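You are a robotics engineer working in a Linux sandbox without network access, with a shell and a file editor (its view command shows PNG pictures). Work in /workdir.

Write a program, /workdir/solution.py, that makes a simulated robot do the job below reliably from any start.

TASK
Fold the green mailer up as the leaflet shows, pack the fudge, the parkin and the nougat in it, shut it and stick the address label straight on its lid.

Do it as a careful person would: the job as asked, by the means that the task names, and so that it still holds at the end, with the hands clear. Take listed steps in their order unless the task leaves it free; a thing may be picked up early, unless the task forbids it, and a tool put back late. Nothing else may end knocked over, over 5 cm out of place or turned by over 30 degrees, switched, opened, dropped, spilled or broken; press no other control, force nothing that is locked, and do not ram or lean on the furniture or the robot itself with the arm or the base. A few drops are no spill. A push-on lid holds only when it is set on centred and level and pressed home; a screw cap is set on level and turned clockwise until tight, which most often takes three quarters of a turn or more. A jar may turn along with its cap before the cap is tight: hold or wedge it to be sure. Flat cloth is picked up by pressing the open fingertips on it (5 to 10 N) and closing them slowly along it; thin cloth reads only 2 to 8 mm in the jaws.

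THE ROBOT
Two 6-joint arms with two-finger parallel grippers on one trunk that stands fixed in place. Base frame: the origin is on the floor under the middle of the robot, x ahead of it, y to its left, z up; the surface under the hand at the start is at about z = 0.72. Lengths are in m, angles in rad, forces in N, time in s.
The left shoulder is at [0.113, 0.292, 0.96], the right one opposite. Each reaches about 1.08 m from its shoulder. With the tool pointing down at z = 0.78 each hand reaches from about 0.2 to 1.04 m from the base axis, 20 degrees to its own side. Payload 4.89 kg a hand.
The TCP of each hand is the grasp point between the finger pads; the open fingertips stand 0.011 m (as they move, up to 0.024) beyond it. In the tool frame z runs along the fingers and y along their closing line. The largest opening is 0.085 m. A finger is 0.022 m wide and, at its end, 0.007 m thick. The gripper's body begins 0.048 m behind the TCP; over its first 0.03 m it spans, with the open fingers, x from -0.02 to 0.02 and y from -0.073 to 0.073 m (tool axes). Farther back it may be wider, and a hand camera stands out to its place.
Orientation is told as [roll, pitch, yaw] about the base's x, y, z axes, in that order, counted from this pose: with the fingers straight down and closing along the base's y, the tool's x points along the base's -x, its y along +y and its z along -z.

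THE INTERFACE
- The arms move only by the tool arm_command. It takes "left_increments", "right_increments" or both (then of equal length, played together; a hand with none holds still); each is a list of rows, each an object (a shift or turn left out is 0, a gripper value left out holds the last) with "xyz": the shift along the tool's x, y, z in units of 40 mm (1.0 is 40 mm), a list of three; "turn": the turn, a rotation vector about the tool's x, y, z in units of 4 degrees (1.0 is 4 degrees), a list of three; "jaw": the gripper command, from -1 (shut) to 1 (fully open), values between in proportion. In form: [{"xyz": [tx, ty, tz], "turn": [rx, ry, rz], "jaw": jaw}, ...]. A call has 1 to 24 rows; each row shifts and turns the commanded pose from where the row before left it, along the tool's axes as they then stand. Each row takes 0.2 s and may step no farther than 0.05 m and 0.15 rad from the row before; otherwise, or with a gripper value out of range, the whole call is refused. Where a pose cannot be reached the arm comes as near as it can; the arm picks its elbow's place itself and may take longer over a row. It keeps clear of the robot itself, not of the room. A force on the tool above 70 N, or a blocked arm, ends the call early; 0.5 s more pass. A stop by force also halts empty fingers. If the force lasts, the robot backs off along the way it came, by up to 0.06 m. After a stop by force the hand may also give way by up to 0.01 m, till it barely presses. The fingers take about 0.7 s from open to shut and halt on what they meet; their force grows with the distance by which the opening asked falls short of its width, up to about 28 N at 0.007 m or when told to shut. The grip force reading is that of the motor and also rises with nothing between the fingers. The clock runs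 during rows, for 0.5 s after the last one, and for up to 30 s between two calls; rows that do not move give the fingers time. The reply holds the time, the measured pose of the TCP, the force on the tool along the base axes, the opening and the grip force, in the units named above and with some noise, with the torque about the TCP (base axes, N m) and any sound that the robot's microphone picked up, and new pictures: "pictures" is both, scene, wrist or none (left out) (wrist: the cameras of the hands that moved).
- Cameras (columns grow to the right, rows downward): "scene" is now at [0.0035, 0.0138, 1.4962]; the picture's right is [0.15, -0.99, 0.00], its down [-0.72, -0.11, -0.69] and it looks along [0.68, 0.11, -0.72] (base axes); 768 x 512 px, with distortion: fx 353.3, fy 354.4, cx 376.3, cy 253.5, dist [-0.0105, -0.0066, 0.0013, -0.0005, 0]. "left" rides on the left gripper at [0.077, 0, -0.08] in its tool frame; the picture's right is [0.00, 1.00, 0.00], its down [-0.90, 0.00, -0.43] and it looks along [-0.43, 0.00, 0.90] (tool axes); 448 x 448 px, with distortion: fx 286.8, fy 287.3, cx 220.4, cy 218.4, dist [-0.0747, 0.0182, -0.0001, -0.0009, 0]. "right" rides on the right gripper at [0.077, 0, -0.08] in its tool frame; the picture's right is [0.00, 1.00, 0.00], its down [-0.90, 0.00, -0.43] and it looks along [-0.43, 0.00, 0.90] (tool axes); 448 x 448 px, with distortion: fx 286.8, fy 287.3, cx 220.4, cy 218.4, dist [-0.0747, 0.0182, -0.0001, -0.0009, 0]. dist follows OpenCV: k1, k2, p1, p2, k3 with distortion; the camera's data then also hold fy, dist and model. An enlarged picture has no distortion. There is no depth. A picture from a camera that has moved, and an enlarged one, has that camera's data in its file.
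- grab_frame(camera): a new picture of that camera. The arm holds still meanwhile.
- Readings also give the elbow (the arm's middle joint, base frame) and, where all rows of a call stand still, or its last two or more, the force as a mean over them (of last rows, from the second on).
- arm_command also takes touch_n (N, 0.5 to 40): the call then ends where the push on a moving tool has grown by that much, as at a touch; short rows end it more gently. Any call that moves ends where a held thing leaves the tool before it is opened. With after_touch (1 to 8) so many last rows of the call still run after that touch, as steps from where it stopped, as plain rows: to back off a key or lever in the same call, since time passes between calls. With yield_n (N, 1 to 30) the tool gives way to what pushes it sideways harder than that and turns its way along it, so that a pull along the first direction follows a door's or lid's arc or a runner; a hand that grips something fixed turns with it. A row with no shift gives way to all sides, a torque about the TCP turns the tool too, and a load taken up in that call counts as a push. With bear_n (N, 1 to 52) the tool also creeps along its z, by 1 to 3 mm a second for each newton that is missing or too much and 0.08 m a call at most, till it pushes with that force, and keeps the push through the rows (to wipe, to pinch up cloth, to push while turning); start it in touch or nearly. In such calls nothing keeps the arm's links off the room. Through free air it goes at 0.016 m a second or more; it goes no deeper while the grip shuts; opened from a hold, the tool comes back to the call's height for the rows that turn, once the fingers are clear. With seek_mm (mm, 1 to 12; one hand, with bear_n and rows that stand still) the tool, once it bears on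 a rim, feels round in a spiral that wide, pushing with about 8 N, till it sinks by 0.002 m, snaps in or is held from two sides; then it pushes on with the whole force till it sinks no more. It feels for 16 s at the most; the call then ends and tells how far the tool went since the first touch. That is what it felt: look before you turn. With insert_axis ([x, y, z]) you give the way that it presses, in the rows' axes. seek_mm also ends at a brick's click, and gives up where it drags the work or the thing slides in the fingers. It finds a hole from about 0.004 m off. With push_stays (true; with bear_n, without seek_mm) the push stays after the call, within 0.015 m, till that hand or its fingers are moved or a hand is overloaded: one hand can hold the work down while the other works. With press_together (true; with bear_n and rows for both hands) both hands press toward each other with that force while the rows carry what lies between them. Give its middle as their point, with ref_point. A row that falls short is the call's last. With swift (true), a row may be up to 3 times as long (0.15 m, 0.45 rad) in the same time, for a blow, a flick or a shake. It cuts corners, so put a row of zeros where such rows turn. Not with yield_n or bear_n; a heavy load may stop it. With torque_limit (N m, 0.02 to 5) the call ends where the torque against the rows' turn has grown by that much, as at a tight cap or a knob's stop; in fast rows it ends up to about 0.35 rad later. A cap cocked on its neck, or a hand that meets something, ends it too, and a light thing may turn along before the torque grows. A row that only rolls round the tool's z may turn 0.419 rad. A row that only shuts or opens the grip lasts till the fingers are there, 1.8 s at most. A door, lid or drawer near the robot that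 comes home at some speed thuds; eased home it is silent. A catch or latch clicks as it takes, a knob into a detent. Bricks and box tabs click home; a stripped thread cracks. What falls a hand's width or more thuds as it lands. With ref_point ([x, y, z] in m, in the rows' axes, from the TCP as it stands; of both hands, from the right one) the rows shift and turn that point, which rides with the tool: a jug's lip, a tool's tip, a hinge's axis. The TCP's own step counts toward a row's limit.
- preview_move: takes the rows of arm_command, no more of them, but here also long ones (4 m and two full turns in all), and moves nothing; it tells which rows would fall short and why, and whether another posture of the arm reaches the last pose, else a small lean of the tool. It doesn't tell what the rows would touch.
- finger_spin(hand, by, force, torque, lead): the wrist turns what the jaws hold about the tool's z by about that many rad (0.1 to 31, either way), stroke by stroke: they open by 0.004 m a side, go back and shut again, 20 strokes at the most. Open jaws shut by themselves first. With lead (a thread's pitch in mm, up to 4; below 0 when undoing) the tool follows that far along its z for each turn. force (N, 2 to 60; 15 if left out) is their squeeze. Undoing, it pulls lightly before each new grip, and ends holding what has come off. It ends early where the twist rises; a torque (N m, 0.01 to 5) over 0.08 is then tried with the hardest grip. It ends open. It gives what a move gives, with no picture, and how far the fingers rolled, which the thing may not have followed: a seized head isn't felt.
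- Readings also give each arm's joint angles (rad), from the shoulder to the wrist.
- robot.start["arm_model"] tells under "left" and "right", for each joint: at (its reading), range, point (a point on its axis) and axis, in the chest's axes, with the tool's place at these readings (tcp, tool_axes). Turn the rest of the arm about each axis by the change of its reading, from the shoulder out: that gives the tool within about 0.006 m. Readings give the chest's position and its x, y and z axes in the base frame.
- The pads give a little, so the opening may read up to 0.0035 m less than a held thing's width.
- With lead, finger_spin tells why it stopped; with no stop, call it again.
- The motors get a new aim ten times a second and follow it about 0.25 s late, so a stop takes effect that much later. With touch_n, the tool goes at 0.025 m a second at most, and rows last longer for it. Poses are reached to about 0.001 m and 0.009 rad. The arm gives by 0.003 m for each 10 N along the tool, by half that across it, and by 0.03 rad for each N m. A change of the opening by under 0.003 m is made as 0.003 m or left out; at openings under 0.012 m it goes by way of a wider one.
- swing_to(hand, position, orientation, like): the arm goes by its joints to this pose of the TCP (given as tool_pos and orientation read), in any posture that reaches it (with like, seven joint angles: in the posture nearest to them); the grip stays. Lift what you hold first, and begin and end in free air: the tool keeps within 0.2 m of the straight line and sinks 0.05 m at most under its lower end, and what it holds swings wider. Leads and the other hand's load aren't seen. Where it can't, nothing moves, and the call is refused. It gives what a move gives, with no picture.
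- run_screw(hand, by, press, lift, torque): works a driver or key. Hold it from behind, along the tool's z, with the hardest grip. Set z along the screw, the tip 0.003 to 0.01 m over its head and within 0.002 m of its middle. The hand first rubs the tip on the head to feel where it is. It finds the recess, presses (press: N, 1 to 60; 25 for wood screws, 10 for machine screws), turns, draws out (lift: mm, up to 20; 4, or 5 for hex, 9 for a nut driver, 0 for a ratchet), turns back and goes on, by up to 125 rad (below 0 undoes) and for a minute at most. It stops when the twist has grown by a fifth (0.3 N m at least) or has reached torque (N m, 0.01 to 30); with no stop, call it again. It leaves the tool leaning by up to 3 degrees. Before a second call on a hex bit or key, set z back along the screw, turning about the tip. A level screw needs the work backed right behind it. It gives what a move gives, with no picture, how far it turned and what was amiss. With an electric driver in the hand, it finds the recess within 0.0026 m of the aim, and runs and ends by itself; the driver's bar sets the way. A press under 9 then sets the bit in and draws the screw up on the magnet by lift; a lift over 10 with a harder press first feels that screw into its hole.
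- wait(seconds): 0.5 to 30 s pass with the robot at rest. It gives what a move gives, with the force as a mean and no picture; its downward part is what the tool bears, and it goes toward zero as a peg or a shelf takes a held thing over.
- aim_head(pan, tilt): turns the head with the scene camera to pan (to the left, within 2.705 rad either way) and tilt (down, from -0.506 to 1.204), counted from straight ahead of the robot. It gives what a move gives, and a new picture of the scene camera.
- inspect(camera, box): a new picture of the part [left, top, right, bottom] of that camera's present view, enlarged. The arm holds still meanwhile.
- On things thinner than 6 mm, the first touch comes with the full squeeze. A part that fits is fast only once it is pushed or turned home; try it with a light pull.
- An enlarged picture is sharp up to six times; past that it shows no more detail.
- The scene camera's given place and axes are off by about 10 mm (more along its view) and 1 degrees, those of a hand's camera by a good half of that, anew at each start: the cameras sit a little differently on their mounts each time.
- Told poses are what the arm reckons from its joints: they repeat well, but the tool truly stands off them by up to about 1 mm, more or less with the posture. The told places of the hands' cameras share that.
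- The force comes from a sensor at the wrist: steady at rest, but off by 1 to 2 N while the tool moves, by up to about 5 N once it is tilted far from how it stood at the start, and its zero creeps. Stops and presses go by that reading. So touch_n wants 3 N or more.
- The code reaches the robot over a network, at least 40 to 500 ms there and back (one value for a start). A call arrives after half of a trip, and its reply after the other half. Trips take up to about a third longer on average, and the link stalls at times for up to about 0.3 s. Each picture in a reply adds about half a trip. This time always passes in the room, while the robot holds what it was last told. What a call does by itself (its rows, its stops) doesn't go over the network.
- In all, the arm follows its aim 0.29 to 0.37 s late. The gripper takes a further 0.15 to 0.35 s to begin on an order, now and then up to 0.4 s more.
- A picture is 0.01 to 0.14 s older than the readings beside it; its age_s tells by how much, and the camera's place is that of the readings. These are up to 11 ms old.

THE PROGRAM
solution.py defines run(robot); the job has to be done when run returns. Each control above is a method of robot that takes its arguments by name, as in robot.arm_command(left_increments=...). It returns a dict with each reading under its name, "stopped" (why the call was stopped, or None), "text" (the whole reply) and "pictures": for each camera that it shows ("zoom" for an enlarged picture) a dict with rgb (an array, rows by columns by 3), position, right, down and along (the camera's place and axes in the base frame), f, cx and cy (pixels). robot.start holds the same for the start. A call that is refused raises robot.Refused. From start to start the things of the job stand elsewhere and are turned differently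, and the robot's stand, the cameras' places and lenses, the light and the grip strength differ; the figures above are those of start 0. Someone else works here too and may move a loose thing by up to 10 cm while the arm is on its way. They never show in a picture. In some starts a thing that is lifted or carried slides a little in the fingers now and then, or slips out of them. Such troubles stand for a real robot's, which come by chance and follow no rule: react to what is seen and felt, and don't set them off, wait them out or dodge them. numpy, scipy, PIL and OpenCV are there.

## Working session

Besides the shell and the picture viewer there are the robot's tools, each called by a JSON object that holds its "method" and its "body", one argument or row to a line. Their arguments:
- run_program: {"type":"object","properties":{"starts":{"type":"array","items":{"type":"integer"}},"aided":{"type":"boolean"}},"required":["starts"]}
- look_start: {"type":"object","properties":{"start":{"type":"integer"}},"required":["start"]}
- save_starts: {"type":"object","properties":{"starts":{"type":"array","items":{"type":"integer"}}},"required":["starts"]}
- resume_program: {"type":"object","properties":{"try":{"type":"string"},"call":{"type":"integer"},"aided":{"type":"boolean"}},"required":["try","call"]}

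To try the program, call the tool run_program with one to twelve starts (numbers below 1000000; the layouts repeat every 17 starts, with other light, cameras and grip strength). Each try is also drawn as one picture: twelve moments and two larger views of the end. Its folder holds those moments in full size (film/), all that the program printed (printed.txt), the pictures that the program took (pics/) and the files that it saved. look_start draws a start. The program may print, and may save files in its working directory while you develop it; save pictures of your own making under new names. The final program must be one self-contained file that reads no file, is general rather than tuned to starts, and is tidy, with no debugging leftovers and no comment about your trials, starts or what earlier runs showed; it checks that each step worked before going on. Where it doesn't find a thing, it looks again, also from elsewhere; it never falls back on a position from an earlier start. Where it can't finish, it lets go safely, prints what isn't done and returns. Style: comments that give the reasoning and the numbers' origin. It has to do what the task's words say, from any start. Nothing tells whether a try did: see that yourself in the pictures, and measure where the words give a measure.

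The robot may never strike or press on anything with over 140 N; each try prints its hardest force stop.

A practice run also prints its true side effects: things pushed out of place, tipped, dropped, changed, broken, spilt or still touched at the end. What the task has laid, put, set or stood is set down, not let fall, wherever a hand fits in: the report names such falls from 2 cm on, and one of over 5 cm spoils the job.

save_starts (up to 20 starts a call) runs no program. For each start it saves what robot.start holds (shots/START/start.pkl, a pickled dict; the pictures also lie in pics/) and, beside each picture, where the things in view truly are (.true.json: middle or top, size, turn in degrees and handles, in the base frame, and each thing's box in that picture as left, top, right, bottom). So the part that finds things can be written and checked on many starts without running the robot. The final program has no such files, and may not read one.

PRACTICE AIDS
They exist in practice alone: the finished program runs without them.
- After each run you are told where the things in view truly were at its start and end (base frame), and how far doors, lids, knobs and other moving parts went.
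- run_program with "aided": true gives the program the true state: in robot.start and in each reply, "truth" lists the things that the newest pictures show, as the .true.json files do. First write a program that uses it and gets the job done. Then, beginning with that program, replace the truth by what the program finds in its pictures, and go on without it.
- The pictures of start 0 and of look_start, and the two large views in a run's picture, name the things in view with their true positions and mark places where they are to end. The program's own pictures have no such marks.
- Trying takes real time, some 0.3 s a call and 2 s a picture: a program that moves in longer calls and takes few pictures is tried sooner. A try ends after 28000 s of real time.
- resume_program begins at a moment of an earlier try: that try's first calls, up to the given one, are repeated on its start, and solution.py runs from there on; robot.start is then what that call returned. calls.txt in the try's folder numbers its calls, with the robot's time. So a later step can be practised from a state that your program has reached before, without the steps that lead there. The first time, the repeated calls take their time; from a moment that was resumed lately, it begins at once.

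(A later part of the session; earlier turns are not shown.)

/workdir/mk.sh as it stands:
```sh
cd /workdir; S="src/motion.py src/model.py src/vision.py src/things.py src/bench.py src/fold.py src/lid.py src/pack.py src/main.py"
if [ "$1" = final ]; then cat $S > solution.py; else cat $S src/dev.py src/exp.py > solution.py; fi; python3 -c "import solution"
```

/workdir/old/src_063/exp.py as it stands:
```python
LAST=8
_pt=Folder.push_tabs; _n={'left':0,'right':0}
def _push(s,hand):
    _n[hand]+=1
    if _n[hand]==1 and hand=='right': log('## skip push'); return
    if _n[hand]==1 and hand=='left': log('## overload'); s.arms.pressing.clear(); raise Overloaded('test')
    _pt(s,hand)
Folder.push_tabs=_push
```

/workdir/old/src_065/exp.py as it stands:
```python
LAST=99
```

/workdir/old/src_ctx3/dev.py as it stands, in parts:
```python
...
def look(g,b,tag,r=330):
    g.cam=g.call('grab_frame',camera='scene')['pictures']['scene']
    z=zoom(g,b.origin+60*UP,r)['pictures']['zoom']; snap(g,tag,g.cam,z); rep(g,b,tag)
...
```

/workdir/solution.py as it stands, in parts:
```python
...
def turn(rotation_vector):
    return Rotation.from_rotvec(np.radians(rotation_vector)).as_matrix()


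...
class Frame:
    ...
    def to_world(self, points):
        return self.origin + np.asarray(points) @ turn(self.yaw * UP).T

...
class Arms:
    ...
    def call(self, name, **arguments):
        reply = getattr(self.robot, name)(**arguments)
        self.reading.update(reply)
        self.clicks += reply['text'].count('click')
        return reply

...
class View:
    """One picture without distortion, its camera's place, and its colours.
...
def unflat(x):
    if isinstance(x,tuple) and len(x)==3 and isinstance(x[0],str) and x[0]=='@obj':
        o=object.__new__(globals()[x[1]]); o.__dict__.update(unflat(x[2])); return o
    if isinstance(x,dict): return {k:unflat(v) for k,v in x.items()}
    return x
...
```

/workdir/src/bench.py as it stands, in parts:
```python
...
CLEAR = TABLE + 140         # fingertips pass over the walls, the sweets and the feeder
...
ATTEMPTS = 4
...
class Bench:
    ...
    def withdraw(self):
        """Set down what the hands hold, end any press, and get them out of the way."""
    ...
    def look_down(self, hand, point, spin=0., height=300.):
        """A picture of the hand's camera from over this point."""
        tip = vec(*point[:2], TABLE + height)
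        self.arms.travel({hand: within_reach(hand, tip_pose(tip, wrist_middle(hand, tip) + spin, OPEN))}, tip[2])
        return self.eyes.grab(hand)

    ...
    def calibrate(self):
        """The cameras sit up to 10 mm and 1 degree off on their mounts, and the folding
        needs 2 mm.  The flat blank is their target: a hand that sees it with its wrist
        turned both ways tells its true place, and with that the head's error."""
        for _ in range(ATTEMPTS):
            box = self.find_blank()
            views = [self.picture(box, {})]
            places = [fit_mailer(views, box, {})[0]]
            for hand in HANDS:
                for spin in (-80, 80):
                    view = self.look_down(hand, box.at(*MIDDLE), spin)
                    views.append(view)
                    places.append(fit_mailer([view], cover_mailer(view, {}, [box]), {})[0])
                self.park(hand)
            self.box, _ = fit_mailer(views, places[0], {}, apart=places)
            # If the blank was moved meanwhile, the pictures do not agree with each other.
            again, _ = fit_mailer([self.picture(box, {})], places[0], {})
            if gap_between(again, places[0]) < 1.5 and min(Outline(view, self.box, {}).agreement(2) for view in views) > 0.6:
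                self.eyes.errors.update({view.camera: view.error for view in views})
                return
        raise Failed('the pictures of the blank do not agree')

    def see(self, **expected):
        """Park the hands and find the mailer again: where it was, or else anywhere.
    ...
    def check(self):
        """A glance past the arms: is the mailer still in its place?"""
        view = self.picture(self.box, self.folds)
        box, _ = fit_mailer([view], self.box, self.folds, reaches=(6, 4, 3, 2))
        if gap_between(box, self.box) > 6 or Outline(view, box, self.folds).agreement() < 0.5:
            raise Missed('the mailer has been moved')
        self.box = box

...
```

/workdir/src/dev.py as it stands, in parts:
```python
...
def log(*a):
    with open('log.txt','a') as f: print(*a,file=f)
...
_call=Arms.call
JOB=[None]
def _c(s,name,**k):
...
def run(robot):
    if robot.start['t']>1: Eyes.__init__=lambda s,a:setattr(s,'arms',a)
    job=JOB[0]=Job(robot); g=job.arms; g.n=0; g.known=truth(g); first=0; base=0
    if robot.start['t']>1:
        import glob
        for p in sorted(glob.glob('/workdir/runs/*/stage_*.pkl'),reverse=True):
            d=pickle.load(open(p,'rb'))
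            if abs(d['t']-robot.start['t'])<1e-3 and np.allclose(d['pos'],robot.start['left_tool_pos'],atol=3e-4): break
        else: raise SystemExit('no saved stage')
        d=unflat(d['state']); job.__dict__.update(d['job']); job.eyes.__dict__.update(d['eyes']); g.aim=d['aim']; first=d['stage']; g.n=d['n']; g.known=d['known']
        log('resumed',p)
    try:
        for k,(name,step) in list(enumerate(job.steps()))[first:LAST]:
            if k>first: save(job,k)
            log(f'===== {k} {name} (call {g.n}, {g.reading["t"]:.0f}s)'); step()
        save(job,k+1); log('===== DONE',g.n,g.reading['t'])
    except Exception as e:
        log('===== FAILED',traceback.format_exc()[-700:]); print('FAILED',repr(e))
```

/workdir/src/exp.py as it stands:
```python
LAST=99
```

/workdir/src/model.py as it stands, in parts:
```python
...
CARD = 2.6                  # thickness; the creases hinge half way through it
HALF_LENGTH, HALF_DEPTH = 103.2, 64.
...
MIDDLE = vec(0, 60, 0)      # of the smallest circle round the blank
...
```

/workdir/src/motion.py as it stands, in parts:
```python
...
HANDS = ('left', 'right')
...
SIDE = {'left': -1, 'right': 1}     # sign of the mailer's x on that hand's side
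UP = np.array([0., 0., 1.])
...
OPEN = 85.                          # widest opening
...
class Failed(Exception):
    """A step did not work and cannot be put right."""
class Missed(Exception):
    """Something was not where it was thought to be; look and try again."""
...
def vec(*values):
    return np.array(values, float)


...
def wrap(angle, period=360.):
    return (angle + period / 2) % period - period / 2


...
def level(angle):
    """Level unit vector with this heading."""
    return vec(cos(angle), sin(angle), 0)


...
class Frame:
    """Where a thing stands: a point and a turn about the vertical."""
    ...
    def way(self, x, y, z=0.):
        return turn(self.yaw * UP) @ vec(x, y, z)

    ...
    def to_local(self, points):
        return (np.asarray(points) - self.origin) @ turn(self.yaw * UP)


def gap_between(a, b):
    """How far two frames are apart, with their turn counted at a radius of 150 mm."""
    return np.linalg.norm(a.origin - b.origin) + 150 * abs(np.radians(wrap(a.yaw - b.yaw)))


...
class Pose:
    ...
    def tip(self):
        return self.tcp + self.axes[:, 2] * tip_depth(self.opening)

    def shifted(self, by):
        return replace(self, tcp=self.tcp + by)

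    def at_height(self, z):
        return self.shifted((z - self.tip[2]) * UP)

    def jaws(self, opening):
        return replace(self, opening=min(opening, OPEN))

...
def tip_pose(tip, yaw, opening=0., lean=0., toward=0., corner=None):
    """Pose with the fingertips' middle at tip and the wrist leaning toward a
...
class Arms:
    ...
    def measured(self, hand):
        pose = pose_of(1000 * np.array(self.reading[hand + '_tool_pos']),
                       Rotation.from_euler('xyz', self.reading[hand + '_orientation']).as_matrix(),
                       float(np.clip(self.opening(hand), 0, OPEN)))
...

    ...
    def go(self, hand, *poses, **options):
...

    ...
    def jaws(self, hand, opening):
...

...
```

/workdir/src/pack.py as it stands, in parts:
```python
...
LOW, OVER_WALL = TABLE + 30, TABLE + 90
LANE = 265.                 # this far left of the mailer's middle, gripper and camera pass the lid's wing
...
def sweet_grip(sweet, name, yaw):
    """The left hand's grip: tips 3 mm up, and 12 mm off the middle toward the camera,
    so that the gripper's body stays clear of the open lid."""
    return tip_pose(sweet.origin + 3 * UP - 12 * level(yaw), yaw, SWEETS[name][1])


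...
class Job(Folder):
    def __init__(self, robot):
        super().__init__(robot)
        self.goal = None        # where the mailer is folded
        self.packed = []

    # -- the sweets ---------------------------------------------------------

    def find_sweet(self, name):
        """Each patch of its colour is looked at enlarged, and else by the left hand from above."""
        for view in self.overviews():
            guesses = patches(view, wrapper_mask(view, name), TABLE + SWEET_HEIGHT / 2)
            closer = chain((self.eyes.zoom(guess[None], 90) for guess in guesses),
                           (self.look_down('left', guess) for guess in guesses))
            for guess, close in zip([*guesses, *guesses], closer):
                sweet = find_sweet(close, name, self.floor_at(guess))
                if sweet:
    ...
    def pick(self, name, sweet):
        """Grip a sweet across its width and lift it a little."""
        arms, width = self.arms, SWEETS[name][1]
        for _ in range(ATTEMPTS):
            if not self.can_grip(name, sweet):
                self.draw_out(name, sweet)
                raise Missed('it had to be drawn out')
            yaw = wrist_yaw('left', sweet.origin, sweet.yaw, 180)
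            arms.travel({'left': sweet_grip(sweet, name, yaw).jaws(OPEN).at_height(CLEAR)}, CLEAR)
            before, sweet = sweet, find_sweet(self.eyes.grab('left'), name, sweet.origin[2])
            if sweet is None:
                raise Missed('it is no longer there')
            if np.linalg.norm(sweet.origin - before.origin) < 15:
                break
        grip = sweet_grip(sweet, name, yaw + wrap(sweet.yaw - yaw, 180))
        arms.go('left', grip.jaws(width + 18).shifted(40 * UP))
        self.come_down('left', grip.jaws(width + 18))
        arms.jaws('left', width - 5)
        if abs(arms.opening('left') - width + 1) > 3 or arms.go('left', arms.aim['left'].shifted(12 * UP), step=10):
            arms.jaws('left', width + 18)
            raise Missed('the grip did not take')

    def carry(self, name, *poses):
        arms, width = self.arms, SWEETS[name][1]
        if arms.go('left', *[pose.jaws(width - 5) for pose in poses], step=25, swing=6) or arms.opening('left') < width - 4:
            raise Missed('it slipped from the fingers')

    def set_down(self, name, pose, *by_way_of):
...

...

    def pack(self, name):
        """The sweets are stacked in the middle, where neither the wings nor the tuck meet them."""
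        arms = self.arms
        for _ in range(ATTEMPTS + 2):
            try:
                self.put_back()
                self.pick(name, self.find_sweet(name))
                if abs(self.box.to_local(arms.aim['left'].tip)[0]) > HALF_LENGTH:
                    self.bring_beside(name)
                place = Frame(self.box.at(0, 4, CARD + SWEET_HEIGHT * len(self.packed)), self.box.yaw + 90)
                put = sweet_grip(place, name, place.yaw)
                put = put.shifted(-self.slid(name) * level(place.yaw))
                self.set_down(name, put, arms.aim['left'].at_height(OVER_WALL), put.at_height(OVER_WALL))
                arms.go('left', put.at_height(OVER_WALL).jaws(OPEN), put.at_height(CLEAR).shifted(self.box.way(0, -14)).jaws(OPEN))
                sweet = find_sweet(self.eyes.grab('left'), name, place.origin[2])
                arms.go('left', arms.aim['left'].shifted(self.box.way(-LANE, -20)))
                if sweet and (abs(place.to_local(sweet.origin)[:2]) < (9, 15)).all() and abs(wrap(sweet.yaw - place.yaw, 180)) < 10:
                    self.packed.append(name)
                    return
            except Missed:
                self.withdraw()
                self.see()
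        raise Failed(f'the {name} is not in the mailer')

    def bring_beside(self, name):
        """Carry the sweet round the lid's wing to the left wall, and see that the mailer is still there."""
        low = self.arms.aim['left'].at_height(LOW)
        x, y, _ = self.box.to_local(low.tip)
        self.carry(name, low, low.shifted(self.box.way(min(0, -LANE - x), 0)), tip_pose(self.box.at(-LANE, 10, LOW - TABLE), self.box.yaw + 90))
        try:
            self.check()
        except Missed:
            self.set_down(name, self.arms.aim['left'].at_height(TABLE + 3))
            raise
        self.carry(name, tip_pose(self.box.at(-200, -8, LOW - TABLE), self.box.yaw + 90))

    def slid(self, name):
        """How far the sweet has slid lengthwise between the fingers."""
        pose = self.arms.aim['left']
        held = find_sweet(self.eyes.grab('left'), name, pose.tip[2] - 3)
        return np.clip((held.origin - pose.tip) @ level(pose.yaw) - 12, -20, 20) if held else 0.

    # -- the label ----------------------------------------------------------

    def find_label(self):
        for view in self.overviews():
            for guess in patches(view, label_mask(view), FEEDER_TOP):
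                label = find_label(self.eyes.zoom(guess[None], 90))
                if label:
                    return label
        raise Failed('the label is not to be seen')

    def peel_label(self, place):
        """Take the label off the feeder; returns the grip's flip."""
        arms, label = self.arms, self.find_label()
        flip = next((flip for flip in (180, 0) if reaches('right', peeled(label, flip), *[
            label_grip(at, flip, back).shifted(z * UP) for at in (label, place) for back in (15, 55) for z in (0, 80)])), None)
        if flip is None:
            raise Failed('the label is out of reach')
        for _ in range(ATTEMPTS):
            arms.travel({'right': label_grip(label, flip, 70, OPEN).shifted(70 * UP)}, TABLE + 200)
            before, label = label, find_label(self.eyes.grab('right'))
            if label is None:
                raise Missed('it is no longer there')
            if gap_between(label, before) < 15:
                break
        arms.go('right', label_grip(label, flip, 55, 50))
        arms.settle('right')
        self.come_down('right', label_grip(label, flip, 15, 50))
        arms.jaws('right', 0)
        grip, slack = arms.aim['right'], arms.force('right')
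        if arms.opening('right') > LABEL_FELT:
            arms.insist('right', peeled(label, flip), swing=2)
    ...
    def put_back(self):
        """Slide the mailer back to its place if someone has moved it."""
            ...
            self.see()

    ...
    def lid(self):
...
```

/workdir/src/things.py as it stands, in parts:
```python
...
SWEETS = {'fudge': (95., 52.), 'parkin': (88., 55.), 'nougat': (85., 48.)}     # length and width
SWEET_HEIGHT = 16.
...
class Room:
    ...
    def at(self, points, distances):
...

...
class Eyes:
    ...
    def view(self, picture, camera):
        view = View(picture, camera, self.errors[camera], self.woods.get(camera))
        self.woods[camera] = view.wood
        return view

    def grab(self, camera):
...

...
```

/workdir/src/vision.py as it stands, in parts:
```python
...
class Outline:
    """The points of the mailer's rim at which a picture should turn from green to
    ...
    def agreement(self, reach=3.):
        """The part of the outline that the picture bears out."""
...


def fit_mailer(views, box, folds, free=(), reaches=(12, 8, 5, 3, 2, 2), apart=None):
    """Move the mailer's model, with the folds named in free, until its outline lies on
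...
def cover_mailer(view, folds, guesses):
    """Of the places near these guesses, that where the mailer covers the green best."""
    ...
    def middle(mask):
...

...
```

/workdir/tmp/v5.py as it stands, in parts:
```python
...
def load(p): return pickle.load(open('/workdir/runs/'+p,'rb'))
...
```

```bash
cd /workdir; cat > tmp/e2.py <<'E'
import glob,pickle,numpy as np,cv2
rows=[]
for d in sorted(glob.glob('shots/*')):
    s=pickle.load(open(d+'/start.pkl','rb'))
    for c,p in s['pictures'].items():
        rgb=p['rgb']; rows.append((c,int(d[6:]),(rgb[...,0]>250).mean(),np.median(rgb[...,1]),np.percentile(rgb[...,1],90),rgb))
ims=[]
for cam in('scene','left','right'):
    r=sorted([x for x in rows if x[0]==cam],key=lambda x:x[4])
    print(cam,len(r),'dark',[(x[1],int(x[3]),int(x[4])) for x in r[:4]])
    b=sorted(r,key=lambda x:-x[2])
    print('   sat',[(x[1],round(x[2],2),int(x[3])) for x in b[:8]])
    row=[cv2.resize(x[5][:,:,::-1],(260,200),interpolation=cv2.INTER_AREA) for x in r[:2]+b[:3]]
    ims.append(np.hstack(row))
cv2.imwrite('tmp/a.png',np.vstack(ims))
E
python3 tmp/e2.py; python3 -c "
import cv2,numpy as np
for c in ('scene','left','right'):
    import glob
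    for p in sorted(glob.glob('/workdir/runs/066_start46/pics/*_%s.png'%c))[:3]:
        im=cv2.imread(p); print(p[-14:],(im[...,2]>250).mean().round(2),np.median(im[...,1]))
"
```

```text
scene 137 dark [(1056, 106, 161), (1074, 112, 176), (1075, 124, 176), (1016, 104, 179)]
   sat [(1032, np.float64(0.42), 210), (1055, np.float64(0.34), 190), (1092, np.float64(0.13), 160), (32, np.float64(0.11), 146), (25, np.float64(0.06), 156), (1010, np.float64(0.05), 152), (1097, np.float64(0.05), 156), (1002, np.float64(0.05), 135)]
left 137 dark [(1078, 121, 151), (1061, 125, 152), (29, 120, 153), (22, 115, 155)]
   sat [(1010, np.float64(0.38), 176), (6, np.float64(0.34), 180), (1068, np.float64(0.23), 170), (1047, np.float64(0.18), 182), (1041, np.float64(0.17), 173), (1097, np.float64(0.16), 170), (32, np.float64(0.15), 174), (1076, np.float64(0.15), 169)]
right 137 dark [(1079, 108, 129), (1013, 101, 130), (1034, 106, 140), (1049, 118, 141)]
   sat [(4, np.float64(0.88), 255), (1010, np.float64(0.41), 207), (1021, np.float64(0.14), 174), (1082, np.float64(0.14), 179), (1041, np.float64(0.13), 177), (1033, np.float64(0.11), 173), (12, np.float64(0.11), 177), (1063, np.float64(0.11), 149)]
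/000_scene.png 0.01 139.0
/002_scene.png 0.0 138.0
/019_scene.png 0.01 145.0
s/000_left.png 0.0 134.0
s/005_left.png 0.0 127.0
s/009_left.png 0.0 136.0
/000_right.png 0.55 237.0
/013_right.png 0.4 247.0
/016_right.png 0.39 254.0
```

View /workdir/tmp/a.png

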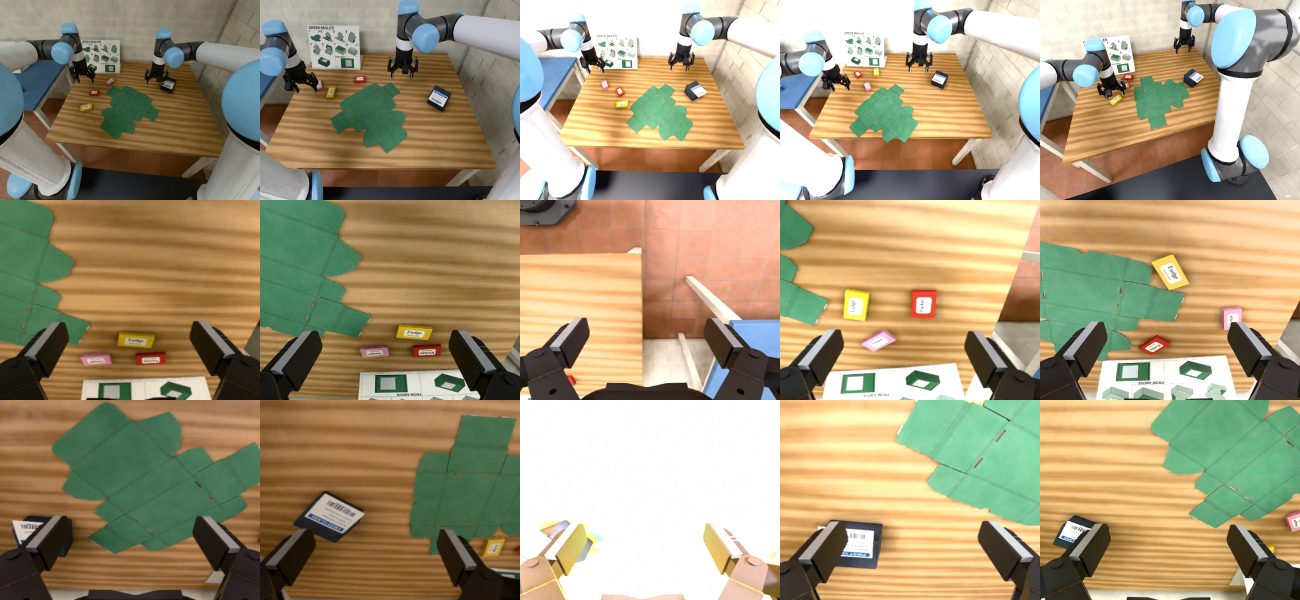

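```bash
cd /workdir && cp -r shots/4 tmp/shots4_old && ls -la shots/4 shots/4/pics | head -20; ls -d runs/*_start4
```

```text
shots/4:
total 2348
drwxr-xr-x   3 agent agent    4096 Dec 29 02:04 .
drwxr-xr-x 139 agent agent    4096 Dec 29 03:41 ..
drwxr-xr-x   2 agent agent    4096 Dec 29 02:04 pics
-rw-r--r--   1 agent agent 2388918 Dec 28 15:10 start.pkl

shots/4/pics:
total 1068
drwxr-xr-x 2 agent agent   4096 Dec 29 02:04 .
drwxr-xr-x 3 agent agent   4096 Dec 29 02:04 ..
-rw-r--r-- 1 agent agent    277 Jan  1  1970 000_left.json
-rw-r--r-- 1 agent agent 314195 Jan  1  1970 000_left.png
-rw-r--r-- 1 agent agent   3177 Jan  1  1970 000_left.true.json
-rw-r--r-- 1 agent agent    277 Jan  1  1970 000_right.json
-rw-r--r-- 1 agent agent 221806 Jan  1  1970 000_right.png
-rw-r--r-- 1 agent agent   3274 Jan  1  1970 000_right.true.json
-rw-r--r-- 1 agent agent    278 Jan  1  1970 000_scene.json
-rw-r--r-- 1 agent agent 517310 Jan  1  1970 000_scene.png
-rw-r--r-- 1 agent agent   3334 Jan  1  1970 000_scene.true.jsonls: cannot access 'runs/*_start4': No such file or directory
```

{"method": "save_starts", "body": {
  "starts": [4,46]
}}

```text
shots/4: start.pkl, pics/000_scene.true.json, pics/000_right.true.json, pics/000_left.true.json
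shots/46: start.pkl, pics/000_scene.true.json, pics/000_right.true.json, pics/000_left.true.json
```

```bash
cd /workdir && python3 -c "
import pickle,numpy as np,cv2
ims=[]
for d in ('tmp/shots4_old','shots/4','shots/46','shots/21','shots/12'):
    s=pickle.load(open(d+'/start.pkl','rb')); rgb=s['pictures']['right']['rgb']
    print(d,(rgb[...,0]>250).mean().round(2),np.median(rgb[...,1]),s['right_tool_pos'],s['right_orientation'])
    ims.append(cv2.resize(rgb[:,:,::-1],(260,260)))
cv2.imwrite('tmp/a.png',np.hstack(ims))
"
```

```text
tmp/shots4_old 0.88 255.0 [0.5322, -0.2655, 0.9589] [0.0, 0.0, 0.0]
shots/4 0.88 255.0 [0.5322, -0.2655, 0.9589] [0.0, 0.0, 0.0]
shots/46 0.55 237.0 [0.7189, -0.2842, 1.001] [-0.002, 0.0, 0.0]
shots/21 0.01 153.0 [0.6624, -0.3211, 1.0455] [0.0, 0.0, 0.0]
shots/12 0.11 177.0 [0.5455, -0.1292, 1.0346] [0.0, -0.002, 0.0]
```

View /workdir/tmp/a.png

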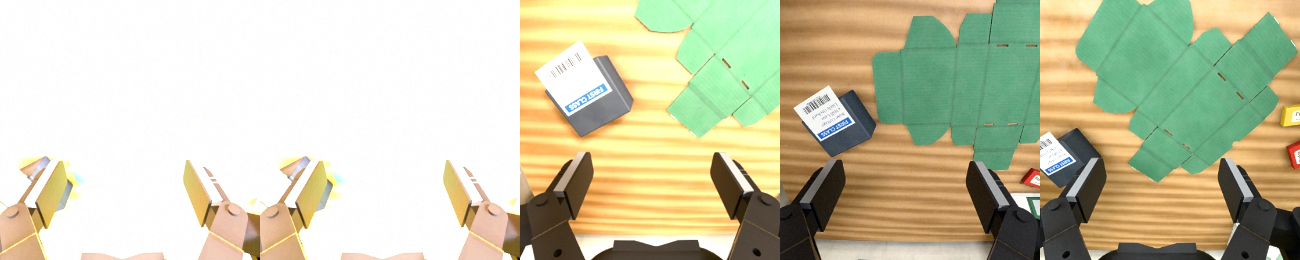

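```bash
cd /workdir && python3 - <<'E'
import re
def sub(f,a,b):
    s=open('src/'+f).read(); assert s.count(a)==1,(f,a,s.count(a)); open('src/'+f,'w').write(s.replace(a,b))
sub('things.py',"self.errors[camera], self.woods.get(camera))","self.errors[camera], self.woods.get(camera, self.woods.get('scene')))")
sub('bench.py','''        needs 2 mm.  The flat blank is their target: a hand that sees it with its wrist
        turned both ways tells its true place, and with that the head's error."""''',
'''        needs 2 mm.  The flat blank is their target.  A hand that sees it with its wrist
        turned both ways tells its true place, a picture from further aside its true
        turn, and these give the head's error.  So one hand's three pictures are enough."""''')
sub('bench.py','''                for spin in (-80, 80):
                    view = self.look_down(hand, box.at(*MIDDLE), spin)
                    views.append(view)
                    places.append(fit_mailer([view], cover_mailer(view, {}, [box]), {})[0])
''','''                for spin, aside in ((-80, 0), (80, 0), (0, 150)):
                    view = self.look_down(hand, box.at(*MIDDLE) - aside * vec(0.6, 0.8 * SIDE[hand], 0), spin)
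                    place, _ = fit_mailer([view], cover_mailer(view, {}, [box]), {})
                    if Outline(view, place, {}).agreement(12) > 0.7:    # not dazzled
                        views.append(view)
                        places.append(place)
''')
sub('bench.py','''            if gap_between(again, places[0]) < 1.5 and min(Outline(view, self.box, {}).agreement(2) for view in views) > 0.6:
''','''            agreement = min(Outline(view, self.box, {}).agreement(2) for view in views)
            if len(views) > 3 and gap_between(again, places[0]) < 1.5 and agreement > 0.6:
''')
sub('pack.py','''    """The left hand's grip: tips 3 mm up, and 12 mm off the middle toward the camera,
    so that the gripper's body stays clear of the open lid."""
    return tip_pose(sweet.origin + 3 * UP - 12 * level(yaw), yaw, SWEETS[name][1])
''','''    """The left hand's grip: at the middle, where the sweet's weight does not twist it,
    and with the tips 4 mm up.  The hand leans 7 degrees toward its camera, which keeps
    its body 12 mm clear of the open lid."""
    return tip_pose(sweet.origin + 4 * UP, yaw, SWEETS[name][1], 7, yaw + 180)
''')
sub('pack.py','''        self.packed = []

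''','''        self.packed = []
        self.unseen = None      # where a hand's camera last missed what the head had found

    def confirmed(self, thing, close):
        """A thing's frame after a hand's close look.  If that shows nothing, the head has
        to look again; if it finds the thing at the same place, the hand's camera is dazzled."""
        if close is None and (self.unseen is None or np.linalg.norm(thing.origin - self.unseen) > 5):
            self.unseen = thing.origin
            raise Missed('it is no longer there')
        return close or thing

''')
sub('pack.py','''            before, sweet = sweet, find_sweet(self.eyes.grab('left'), name, sweet.origin[2])
            if sweet is None:
                raise Missed('it is no longer there')
''','''            before, sweet = sweet, self.confirmed(sweet, find_sweet(self.eyes.grab('left'), name, sweet.origin[2]))
''')
sub('pack.py','''            before, label = label, find_label(self.eyes.grab('right'))
            if label is None:
                raise Missed('it is no longer there')
''','''            before, label = label, self.confirmed(label, find_label(self.eyes.grab('right')))
''')
sub('pack.py',"for pose in poses], step=25, swing=6)","for pose in poses], step=35, swing=6)")
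a=open('src/pack.py').read(); i=a.index("    def pack(self, name):"); j=a.index("    # -- the label ---")
a=a[:i]+'''    def bring_beside(self, name):
        """Carry the sweet round the lid's wing to the left wall, and see that the mailer is still there."""
        def beside(x, y):
            return sweet_grip(Frame(self.box.at(x, y), 0), name, self.box.yaw + 90).at_height(LOW)
        low = self.arms.aim['left'].at_height(LOW)
        x, _, _ = self.box.to_local(low.tip)
        self.carry(name, low, low.shifted(self.box.way(min(0, -LANE - x), 0)), beside(-LANE, 10))
        self.check()
        self.carry(name, beside(-200, -4))

    def slid(self, name):
        """How far the sweet has slid lengthwise between the fingers.  One that has
        tipped does not fit its level outline; it would hang down and catch the wall."""
        pose = self.arms.aim['left']
        held = find_sweet(self.eyes.grab('left'), name, pose.tip[2] - 4)
        if held is None or np.linalg.norm((held.origin - pose.tip)[:2]) > 12:
            raise Missed('it has tipped in the fingers')
        return (held.origin - pose.tip) @ level(pose.yaw)

    def put_in(self, name):
        """The sweets are stacked in the middle, where neither the wings nor the tuck meet
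        them: those leave 162 by 101 mm free, from 4 mm behind the middle."""
        arms = self.arms
        self.pick(name, self.find_sweet(name))
        if abs(self.box.to_local(arms.aim['left'].tip)[0]) > HALF_LENGTH:
            self.bring_beside(name)
        place = Frame(self.box.at(0, 4, CARD + SWEET_HEIGHT * len(self.packed)), self.box.yaw + 90)
        put = sweet_grip(place, name, place.yaw).shifted(-self.slid(name) * level(place.yaw))
        self.set_down(name, put, arms.aim['left'].at_height(OVER_WALL), put.at_height(OVER_WALL))
        put = put.jaws(OPEN)
        arms.go('left', put.at_height(OVER_WALL), put.at_height(CLEAR).shifted(self.box.way(0, -14)))
        sweet = find_sweet(self.eyes.grab('left'), name, place.origin[2])
        arms.go('left', arms.aim['left'].shifted(self.box.way(-LANE, -20)))
        if sweet is None or (abs(place.to_local(sweet.origin)[:2]) > (9, 15)).any() or abs(wrap(sweet.yaw - place.yaw, 180)) > 10:
            raise Missed('it does not lie square on the stack')

    def pack(self, name):
        for _ in range(ATTEMPTS + 2):
            try:
                self.put_back()
                self.put_in(name)
                self.packed.append(name)
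                return
            except Missed:
                self.withdraw()
                self.see()
        raise Failed(f'the {name} is not in the mailer')

'''+a[j:]
open('src/pack.py','w').write(a)
sub('dev.py',"""            if abs(d['t']-robot.start['t'])<1e-3 and""","""            if FORCE and FORCE in p or not FORCE and abs(d['t']-robot.start['t'])<1e-3 and""")
sub('dev.py',"""        log('resumed',p)""","""        log('resumed',p)
        if FORCE: g.aim={h:g.measured(h) for h in HANDS}; job.see()""")
sub('dev.py',"JOB=[None]","JOB=[None]; FORCE=None")
E
echo 'LAST=1' > src/exp.py; sh mk.sh
```

```text
(no output)
```

{"method": "run_program", "body": {
  "starts": [4,39,46,1032,1055],
  "aided": true
}}

```text
start 4: the program ran to its end; ended at 40 s after 20 calls; force stops 0; side effects: none; picture: runs/073_start4/film.png
truly, at the start (base frame, m): green mailer middle [0.669, -0.073, 0.721], turned -178.0 degrees; fudge middle [0.725, 0.219, 0.728], turned -57.0 degrees; green mailer inside top [0.67, -0.077, 0.723], turned -178.0 degrees; parkin middle [0.956, 0.102, 0.728], turned 69.0 degrees; nougat middle [0.851, 0.148, 0.728], turned -84.0 degrees; address label middle [0.717, -0.502, 0.795], turned -61.0 degrees; green mailer right lid wing middle [0.557, -0.278, 0.721], turned to 0.0 degrees (shut 90.0, open 0.0); green mailer right back ear middle [0.544, -0.177, 0.721], turned to 0.0 degrees (shut 90.0, open 0.0); green mailer lid middle [0.677, -0.273, 0.721], turned to -0.0 degrees (shut 90.0, open 0.0); green mailer back wall middle [0.673, -0.174, 0.721], turned to -0.0 degrees (shut 90.0, open 0.0); green mailer tuck flap middle [0.68, -0.368, 0.721], turned to -0.0 degrees (shut 90.0, open 0.0); green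 mailer right outer wall middle [0.529, -0.079, 0.721], turned to 0.0 degrees (shut 90.0, open 0.0); green mailer right wall top middle [0.49, -0.08, 0.721], turned to 0.0 degrees (shut 90.0, open 0.0); green mailer right inner wall middle [0.45, -0.082, 0.721], turned to 0.0 degrees (shut 90.0, open 0.0); green mailer right front ear middle [0.537, 0.021, 0.721], turned to -0.0 degrees (shut 90.0, open 0.0); green mailer front wall middle [0.666, 0.027, 0.721], turned to 0.0 degrees (shut 90.0, open 0.0)
truly, at the end (base frame, m): green mailer middle [0.669, -0.073, 0.721], turned -178.0 degrees; fudge middle [0.725, 0.219, 0.728], turned -57.0 degrees; green mailer inside top [0.67, -0.077, 0.723], turned -178.0 degrees; parkin middle [0.956, 0.102, 0.728], turned 69.0 degrees; nougat middle [0.851, 0.148, 0.728], turned -84.0 degrees; address label middle [0.717, -0.502, 0.795], turned -61.0 degrees; green mailer right lid wing middle [0.557, -0.278, 0.721], turned to 0.0 degrees (shut 90.0, open 0.0)
truly, parts that move: green mailer right lid wing turns from 90 (shut) to 0 (open) degrees: 0 at the start, 0 to 0 on the way, 0 at the end; green mailer right back ear turns from 90 (shut) to 0 (open) degrees: 0 at the start, 0 to 0 on the way, 0 at the end; green mailer lid turns from 90 (shut) to 0 (open) degrees: -0 at the start, -0 to -0 on the way, -0 at the end; green mailer back wall turns from 90 (shut) to 0 (open) degrees: -0 at the start, -0 to -0 on the way, -0 at the end; green mailer tuck flap turns from 90 (shut) to 0 (open) degrees: -0 at the start, -0 to -0 on the way, -0 at the end; green mailer right outer wall turns from 90 (shut) to 0 (open) degrees: 0 at the start, 0 to 0 on the way, 0 at the end; green mailer right wall top turns from 90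 (shut) to 0 (open) degrees: 0 at the start, 0 to 0 on the way, 0 at the end; green mailer right inner wall turns from 90 (shut) to 0 (open) degrees: 0 at the start, 0 to 0 on the way, 0 at the end

start 39: the program ran to its end; ended at 38 s after 20 calls; force stops 0; side effects: none; picture: runs/073_start39/film.png
truly, at the start (base frame, m): green mailer middle [0.822, -0.105, 0.721], turned 100.0 degrees; fudge middle [0.54, 0.13, 0.728], turned 91.0 degrees; green mailer inside top [0.818, -0.106, 0.723], turned 100.0 degrees; parkin middle [0.801, 0.267, 0.728], turned 141.0 degrees; nougat middle [0.652, 0.203, 0.728], turned -138.0 degrees; address label middle [0.763, -0.472, 0.795], turned -52.0 degrees; green mailer left lid wing middle [0.645, -0.256, 0.721], turned to 0.0 degrees (shut 90.0, open 0.0); green mailer lid middle [0.626, -0.138, 0.721], turned to -0.0 degrees (shut 90.0, open 0.0); green mailer tuck flap middle [0.532, -0.154, 0.721], turned to -0.0 degrees (shut 90.0, open 0.0); green mailer left back ear middle [0.746, -0.249, 0.721], turned to 0.0 degrees (shut 90.0, open 0.0); green mailer back wall middle [0.723, -0.122, 0.721], turned to -0.0 degrees (shut 90.0, open 0.0); label feeder middle [0.793, -0.45, 0.757], turned -52.0 degrees; green mailer left outer wall middle [0.846, -0.243, 0.721], turned to 0.0 degrees (shut 90.0, open 0.0); green mailer right lid wing middle [0.605, -0.021, 0.721], turned to 0.0 degrees (shut 90.0, open 0.0); green mailer left wall top middle [0.852, -0.282, 0.721], turned to 0.0 degrees (shut 90.0, open 0.0); green mailer left inner wall middle [0.859, -0.321, 0.721], turned to 0.0 degrees (shut 90.0, open 0.0)
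truly, at the end (base frame, m): green mailer middle [0.822, -0.105, 0.721], turned 100.0 degrees; fudge middle [0.54, 0.13, 0.728], turned 91.0 degrees; green mailer inside top [0.818, -0.106, 0.723], turned 100.0 degrees; parkin middle [0.801, 0.267, 0.728], turned 141.0 degrees; nougat middle [0.652, 0.203, 0.728], turned -138.0 degrees; address label middle [0.763, -0.472, 0.795], turned -52.0 degrees
truly, parts that move: green mailer left lid wing turns from 90 (shut) to 0 (open) degrees: 0 at the start, 0 to 0 on the way, 0 at the end; green mailer lid turns from 90 (shut) to 0 (open) degrees: -0 at the start, -0 to -0 on the way, -0 at the end; green mailer tuck flap turns from 90 (shut) to 0 (open) degrees: -0 at the start, -0 to -0 on the way, -0 at the end; green mailer left back ear turns from 90 (shut) to 0 (open) degrees: 0 at the start, 0 to 0 on the way, 0 at the end; green mailer back wall turns from 90 (shut) to 0 (open) degrees: -0 at the start, -0 to -0 on the way, -0 at the end; green mailer left outer wall turns from 90 (shut) to 0 (open) degrees: 0 at the start, 0 to 0 on the way, 0 at the end; green mailer right lid wing turns from 90 (shut) to 0 (open) degrees: 0 at the start, 0 to 0 on the way, 0 at the end; green mailer left wall top turns from 90 (shut) to 0 (open) degrees: 0 at the start, 0 to 0 on the way, 0 at the end

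start 46: the program ran to its end; ended at 39 s after 20 calls; force stops 0; side effects: none; picture: runs/073_start46/film.png
truly, at the start (base frame, m): green mailer middle [0.62, -0.034, 0.721], turned 139.0 degrees; fudge middle [0.616, 0.228, 0.728], turned 98.0 degrees; green mailer inside top [0.618, -0.037, 0.723], turned 139.0 degrees; parkin middle [0.744, 0.27, 0.728], turned -150.0 degrees; nougat middle [0.824, 0.43, 0.728], turned 26.0 degrees; address label middle [0.697, -0.416, 0.795], turned -61.0 degrees; label feeder middle [0.729, -0.398, 0.757], turned -61.0 degrees; green mailer left back ear middle [0.653, -0.194, 0.721], turned to 0.0 degrees (shut 90.0, open 0.0); green mailer left inner wall middle [0.786, -0.177, 0.721], turned to 0.0 degrees (shut 90.0, open 0.0); green mailer left wall top middle [0.757, -0.152, 0.721], turned to 0.0 degrees (shut 90.0, open 0.0); green mailer left lid wing middle [0.581, -0.264, 0.721], turned to 0.0 degrees (shut 90.0, open 0.0); green mailer left outer wall middle [0.726, -0.126, 0.721], turned to 0.0 degrees (shut 90.0, open 0.0); green mailer back wall middle [0.555, -0.111, 0.721], turned to -0.0 degrees (shut 90.0, open 0.0); green mailer left front ear middle [0.783, -0.043, 0.721], turned to -0.0 degrees (shut 90.0, open 0.0); green mailer lid middle [0.49, -0.186, 0.721], turned to -0.0 degrees (shut 90.0, open 0.0); green mailer tuck flap middle [0.428, -0.258, 0.721], turned to -0.0 degrees (shut 90.0, open 0.0)
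truly, at the end (base frame, m): green mailer middle [0.62, -0.034, 0.721], turned 139.0 degrees; fudge middle [0.616, 0.228, 0.728], turned 98.0 degrees; green mailer inside top [0.618, -0.037, 0.723], turned 139.0 degrees; parkin middle [0.744, 0.27, 0.728], turned -150.0 degrees; nougat middle [0.824, 0.43, 0.728], turned 26.0 degrees; address label middle [0.697, -0.416, 0.795], turned -61.0 degrees; green mailer tuck flap middle [0.428, -0.258, 0.721], turned to -0.0 degrees (shut 90.0, open 0.0); green mailer left lid wing middle [0.581, -0.264, 0.721], turned to 0.0 degrees (shut 90.0, open 0.0)
truly, parts that move: green mailer left back ear turns from 90 (shut) to 0 (open) degrees: 0 at the start, 0 to 0 on the way, 0 at the end; green mailer left inner wall turns from 90 (shut) to 0 (open) degrees: 0 at the start, 0 to 0 on the way, 0 at the end; green mailer left wall top turns from 90 (shut) to 0 (open) degrees: 0 at the start, 0 to 0 on the way, 0 at the end; green mailer left lid wing turns from 90 (shut) to 0 (open) degrees: 0 at the start, 0 to 0 on the way, 0 at the end; green mailer left outer wall turns from 90 (shut) to 0 (open) degrees: 0 at the start, 0 to 0 on the way, 0 at the end; green mailer back wall turns from 90 (shut) to 0 (open) degrees: -0 at the start, -0 to -0 on the way, -0 at the end; green mailer left front ear turns from 90 (shut) to 0 (open) degrees: -0 at the start, -0 to -0 on the way, -0 at the end; green mailer lid turns from 90 (shut) to 0 (open) degrees: -0 at the start, -0 to -0 on the way, -0 at the end

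start 1032: the program ran to its end; ended at 39 s after 20 calls; force stops 0; side effects: none; picture: runs/073_start1032/film.png
truly, at the start (base frame, m): green mailer middle [0.62, -0.034, 0.721], turned 139.0 degrees; fudge middle [0.616, 0.228, 0.728], turned 98.0 degrees; green mailer inside top [0.618, -0.037, 0.723], turned 139.0 degrees; parkin middle [0.744, 0.27, 0.728], turned -150.0 degrees; nougat middle [0.824, 0.43, 0.728], turned 26.0 degrees; address label middle [0.697, -0.416, 0.795], turned -61.0 degrees; green mailer left back ear middle [0.653, -0.194, 0.721], turned to 0.0 degrees (shut 90.0, open 0.0); green mailer left lid wing middle [0.581, -0.264, 0.721], turned to 0.0 degrees (shut 90.0, open 0.0); green mailer back wall middle [0.555, -0.111, 0.721], turned to -0.0 degrees (shut 90.0, open 0.0); green mailer lid middle [0.49, -0.186, 0.721], turned to -0.0 degrees (shut 90.0, open 0.0); green mailer left outer wall middle [0.726, -0.126, 0.721], turned to 0.0 degrees (shut 90.0, open 0.0); green mailer left wall top middle [0.757, -0.152, 0.721], turned to 0.0 degrees (shut 90.0, open 0.0); green mailer left inner wall middle [0.786, -0.177, 0.721], turned to 0.0 degrees (shut 90.0, open 0.0); green mailer right front ear middle [0.587, 0.125, 0.721], turned to -0.0 degrees (shut 90.0, open 0.0); label feeder middle [0.729, -0.398, 0.757], turned -61.0 degrees; green mailer tuck flap middle [0.428, -0.258, 0.721], turned to -0.0 degrees (shut 90.0, open 0.0)
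truly, at the end (base frame, m): green mailer middle [0.62, -0.034, 0.721], turned 139.0 degrees; fudge middle [0.616, 0.228, 0.728], turned 98.0 degrees; green mailer inside top [0.618, -0.037, 0.723], turned 139.0 degrees; parkin middle [0.744, 0.27, 0.728], turned -150.0 degrees; nougat middle [0.824, 0.43, 0.728], turned 26.0 degrees; address label middle [0.697, -0.416, 0.795], turned -61.0 degrees; green mailer tuck flap middle [0.428, -0.258, 0.721], turned to -0.0 degrees (shut 90.0, open 0.0); green mailer left lid wing middle [0.581, -0.264, 0.721], turned to 0.0 degrees (shut 90.0, open 0.0)
truly, parts that move: green mailer left back ear turns from 90 (shut) to 0 (open) degrees: 0 at the start, 0 to 0 on the way, 0 at the end; green mailer left lid wing turns from 90 (shut) to 0 (open) degrees: 0 at the start, 0 to 0 on the way, 0 at the end; green mailer back wall turns from 90 (shut) to 0 (open) degrees: -0 at the start, -0 to -0 on the way, -0 at the end; green mailer lid turns from 90 (shut) to 0 (open) degrees: -0 at the start, -0 to -0 on the way, -0 at the end; green mailer left outer wall turns from 90 (shut) to 0 (open) degrees: 0 at the start, 0 to 0 on the way, 0 at the end; green mailer left wall top turns from 90 (shut) to 0 (open) degrees: 0 at the start, 0 to 0 on the way, 0 at the end; green mailer left inner wall turns from 90 (shut) to 0 (open) degrees: 0 at the start, 0 to 0 on the way, 0 at the end; green mailer right front ear turns from 90 (shut) to 0 (open) degrees: -0 at the start, -0 to -0 on the way, -0 at the end

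start 1055: the program ran to its end; ended at 43 s after 20 calls; force stops 0; side effects: none; picture: runs/073_start1055/film.png
truly, at the start (base frame, m): green mailer middle [0.591, 0.23, 0.721], turned 142.0 degrees; fudge middle [0.977, 0.325, 0.728], turned -167.0 degrees; green mailer inside top [0.588, 0.226, 0.723], turned 142.0 degrees; parkin middle [0.944, 0.507, 0.728], turned 41.0 degrees; nougat middle [0.79, 0.374, 0.728], turned -149.0 degrees; address label middle [0.805, -0.281, 0.795], turned -122.0 degrees; green mailer right front ear middle [0.55, 0.387, 0.721], turned to -0.0 degrees (shut 90.0, open 0.0); green mailer right wall top middle [0.449, 0.34, 0.721], turned to 0.0 degrees (shut 90.0, open 0.0); green mailer right outer wall middle [0.48, 0.316, 0.721], turned to 0.0 degrees (shut 90.0, open 0.0); green mailer right inner wall middle [0.418, 0.364, 0.721], turned to 0.0 degrees (shut 90.0, open 0.0); green mailer front wall middle [0.652, 0.309, 0.721], turned to 0.0 degrees (shut 90.0, open 0.0); green mailer right back ear middle [0.428, 0.23, 0.721], turned to 0.0 degrees (shut 90.0, open 0.0); green mailer left lid wing middle [0.562, -0.002, 0.721], turned to 0.0 degrees (shut 90.0, open 0.0); green mailer back wall middle [0.529, 0.15, 0.721], turned to -0.0 degrees (shut 90.0, open 0.0); green mailer left back ear middle [0.631, 0.072, 0.721], turned to 0.0 degrees (shut 90.0, open 0.0); green mailer tuck flap middle [0.41, -0.003, 0.721], turned to -0.0 degrees (shut 90.0, open 0.0)
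truly, at the end (base frame, m): green mailer middle [0.591, 0.23, 0.721], turned 142.0 degrees; fudge middle [0.977, 0.325, 0.728], turned -167.0 degrees; green mailer inside top [0.588, 0.226, 0.723], turned 142.0 degrees; parkin middle [0.944, 0.507, 0.728], turned 41.0 degrees; nougat middle [0.79, 0.374, 0.728], turned -149.0 degrees; address label middle [0.805, -0.281, 0.795], turned -122.0 degrees; green mailer right inner wall middle [0.418, 0.364, 0.721], turned to 0.0 degrees (shut 90.0, open 0.0); green mailer right wall top middle [0.449, 0.34, 0.721], turned to 0.0 degrees (shut 90.0, open 0.0); green mailer right front ear middle [0.55, 0.387, 0.721], turned to -0.0 degrees (shut 90.0, open 0.0); green mailer right outer wall middle [0.48, 0.316, 0.721], turned to 0.0 degrees (shut 90.0, open 0.0); green mailer right back ear middle [0.428, 0.23, 0.721], turned to 0.0 degrees (shut 90.0, open 0.0)
truly, parts that move: green mailer right front ear turns from 90 (shut) to 0 (open) degrees: -0 at the start, -0 to -0 on the way, -0 at the end; green mailer right wall top turns from 90 (shut) to 0 (open) degrees: 0 at the start, 0 to 0 on the way, 0 at the end; green mailer right outer wall turns from 90 (shut) to 0 (open) degrees: 0 at the start, 0 to 0 on the way, 0 at the end; green mailer right inner wall turns from 90 (shut) to 0 (open) degrees: 0 at the start, 0 to 0 on the way, 0 at the end; green mailer front wall turns from 90 (shut) to 0 (open) degrees: 0 at the start, 0 to 0 on the way, 0 at the end; green mailer right back ear turns from 90 (shut) to 0 (open) degrees: 0 at the start, 0 to 0 on the way, 0 at the end; green mailer left lid wing turns from 90 (shut) to 0 (open) degrees: 0 at the start, 0 to 0 on the way, 0 at the end; green mailer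 back wall turns from 90 (shut) to 0 (open) degrees: -0 at the start, -0 to -0 on the way, -0 at the end
```

```bash
cd /workdir
cat > tmp/e3.py <<'E'
import sys,glob,pickle,numpy as np
sys.path.insert(0,'/workdir')
from solution import *
np.set_printoptions(suppress=True,precision=2,linewidth=200)
NAMES={'lid':(0,199.35),'back wall':(0,100.5),'front wall':(0,-100.4),'left outer wall':(-139.75,0),'right outer wall':(139.75,0),'left inner wall':(-219.1,0),'right inner wall':(219.1,0),'tuck flap':(0,295),'mailer':(0,0),'left wall top':(-179.6,0),'right wall top':(179.6,0)}
def true_frame(T):
    A=np.array([NAMES[n] for n in NAMES if n in T]); B=np.array([T[n]['centre'][:2] for n in NAMES if n in T])*1000
    a,b=A-A.mean(0),B-B.mean(0); yaw=np.degrees(np.arctan2((a[:,0]*b[:,1]-a[:,1]*b[:,0]).sum(),(a*b).sum()))
    o=B.mean(0)-turn(yaw*UP)[:2,:2]@A.mean(0); return Frame(vec(*o,720),yaw)
def load(p):
    d=pickle.load(open(p,'rb')); return d
if __name__=='__main__':
  for d in sorted(glob.glob(f'runs/{sys.argv[1]}_*')):
    S=[load(p) for p in sorted(glob.glob(d+'/snaps/*'))[:9]]; tf=true_frame(S[-1]['truth'])
    st=pickle.load(open(glob.glob(d+'/stage_01*')[0],'rb'))['state']; box=unflat(st['job'])['box']; err=st['eyes']['errors']
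    print(d,'true-found',(tf.origin-box.origin)[:2],round(wrap(tf.yaw-box.yaw),2),'at work',(tf.to_world(box.to_local(vec(480,0,720)))-vec(480,0,720))[:2],end=' agr ')
    for s in S[1:8]:
        v=View(s['pic'],s['camera'],err[s['camera']],s['wood'] if s['wood'] is not None else vec(.27,-.45,5)); o=Outline(v,box,{}); print(f"{s['camera'][0]}{o.agreement(2):.2f}/{len(o.panel)}",end=' ')
    print()
E
python3 tmp/e3.py 073
```

```text
runs/073_start1032 true-found [ 0.32 -0.05] 0.13 at work [ 0.24 -0.37] agr s0.99/312 l0.99/239 l0.99/235 l0.99/271 r0.99/241 r0.99/241 r0.96/274 
runs/073_start1055 true-found [-0.9  -1.52] 0.01 at work [-0.84 -1.55] agr s0.96/320 l1.00/219 l0.99/232 l0.97/227 r0.99/201 r0.99/178 r0.96/295 
runs/073_start39 true-found [-2.25 -0.6 ] -0.39 at work [-1.54  1.72] agr s0.89/351 l0.98/271 l0.99/166 l0.95/257 r0.97/226 r0.99/206 r0.97/260 
runs/073_start4 true-found [-0.09  0.62] 0.0 at work [-0.1   0.61] agr s1.00/309 l1.00/230 l0.99/221 l0.96/301 r0.00/0 r0.00/0 r0.00/8 
runs/073_start46 true-found [ 1.24 -1.31] -0.09 at work [ 1.29 -1.1 ] agr s0.99/312 l0.99/218 l0.99/236 l0.98/299 r0.86/154 r0.91/141 r0.87/225 
```

```bash
cd /workdir && printf "LAST=11\nFORCE='066_start39/stage_10'\n" > src/exp.py; sh mk.sh
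```

```text
(no output)
```

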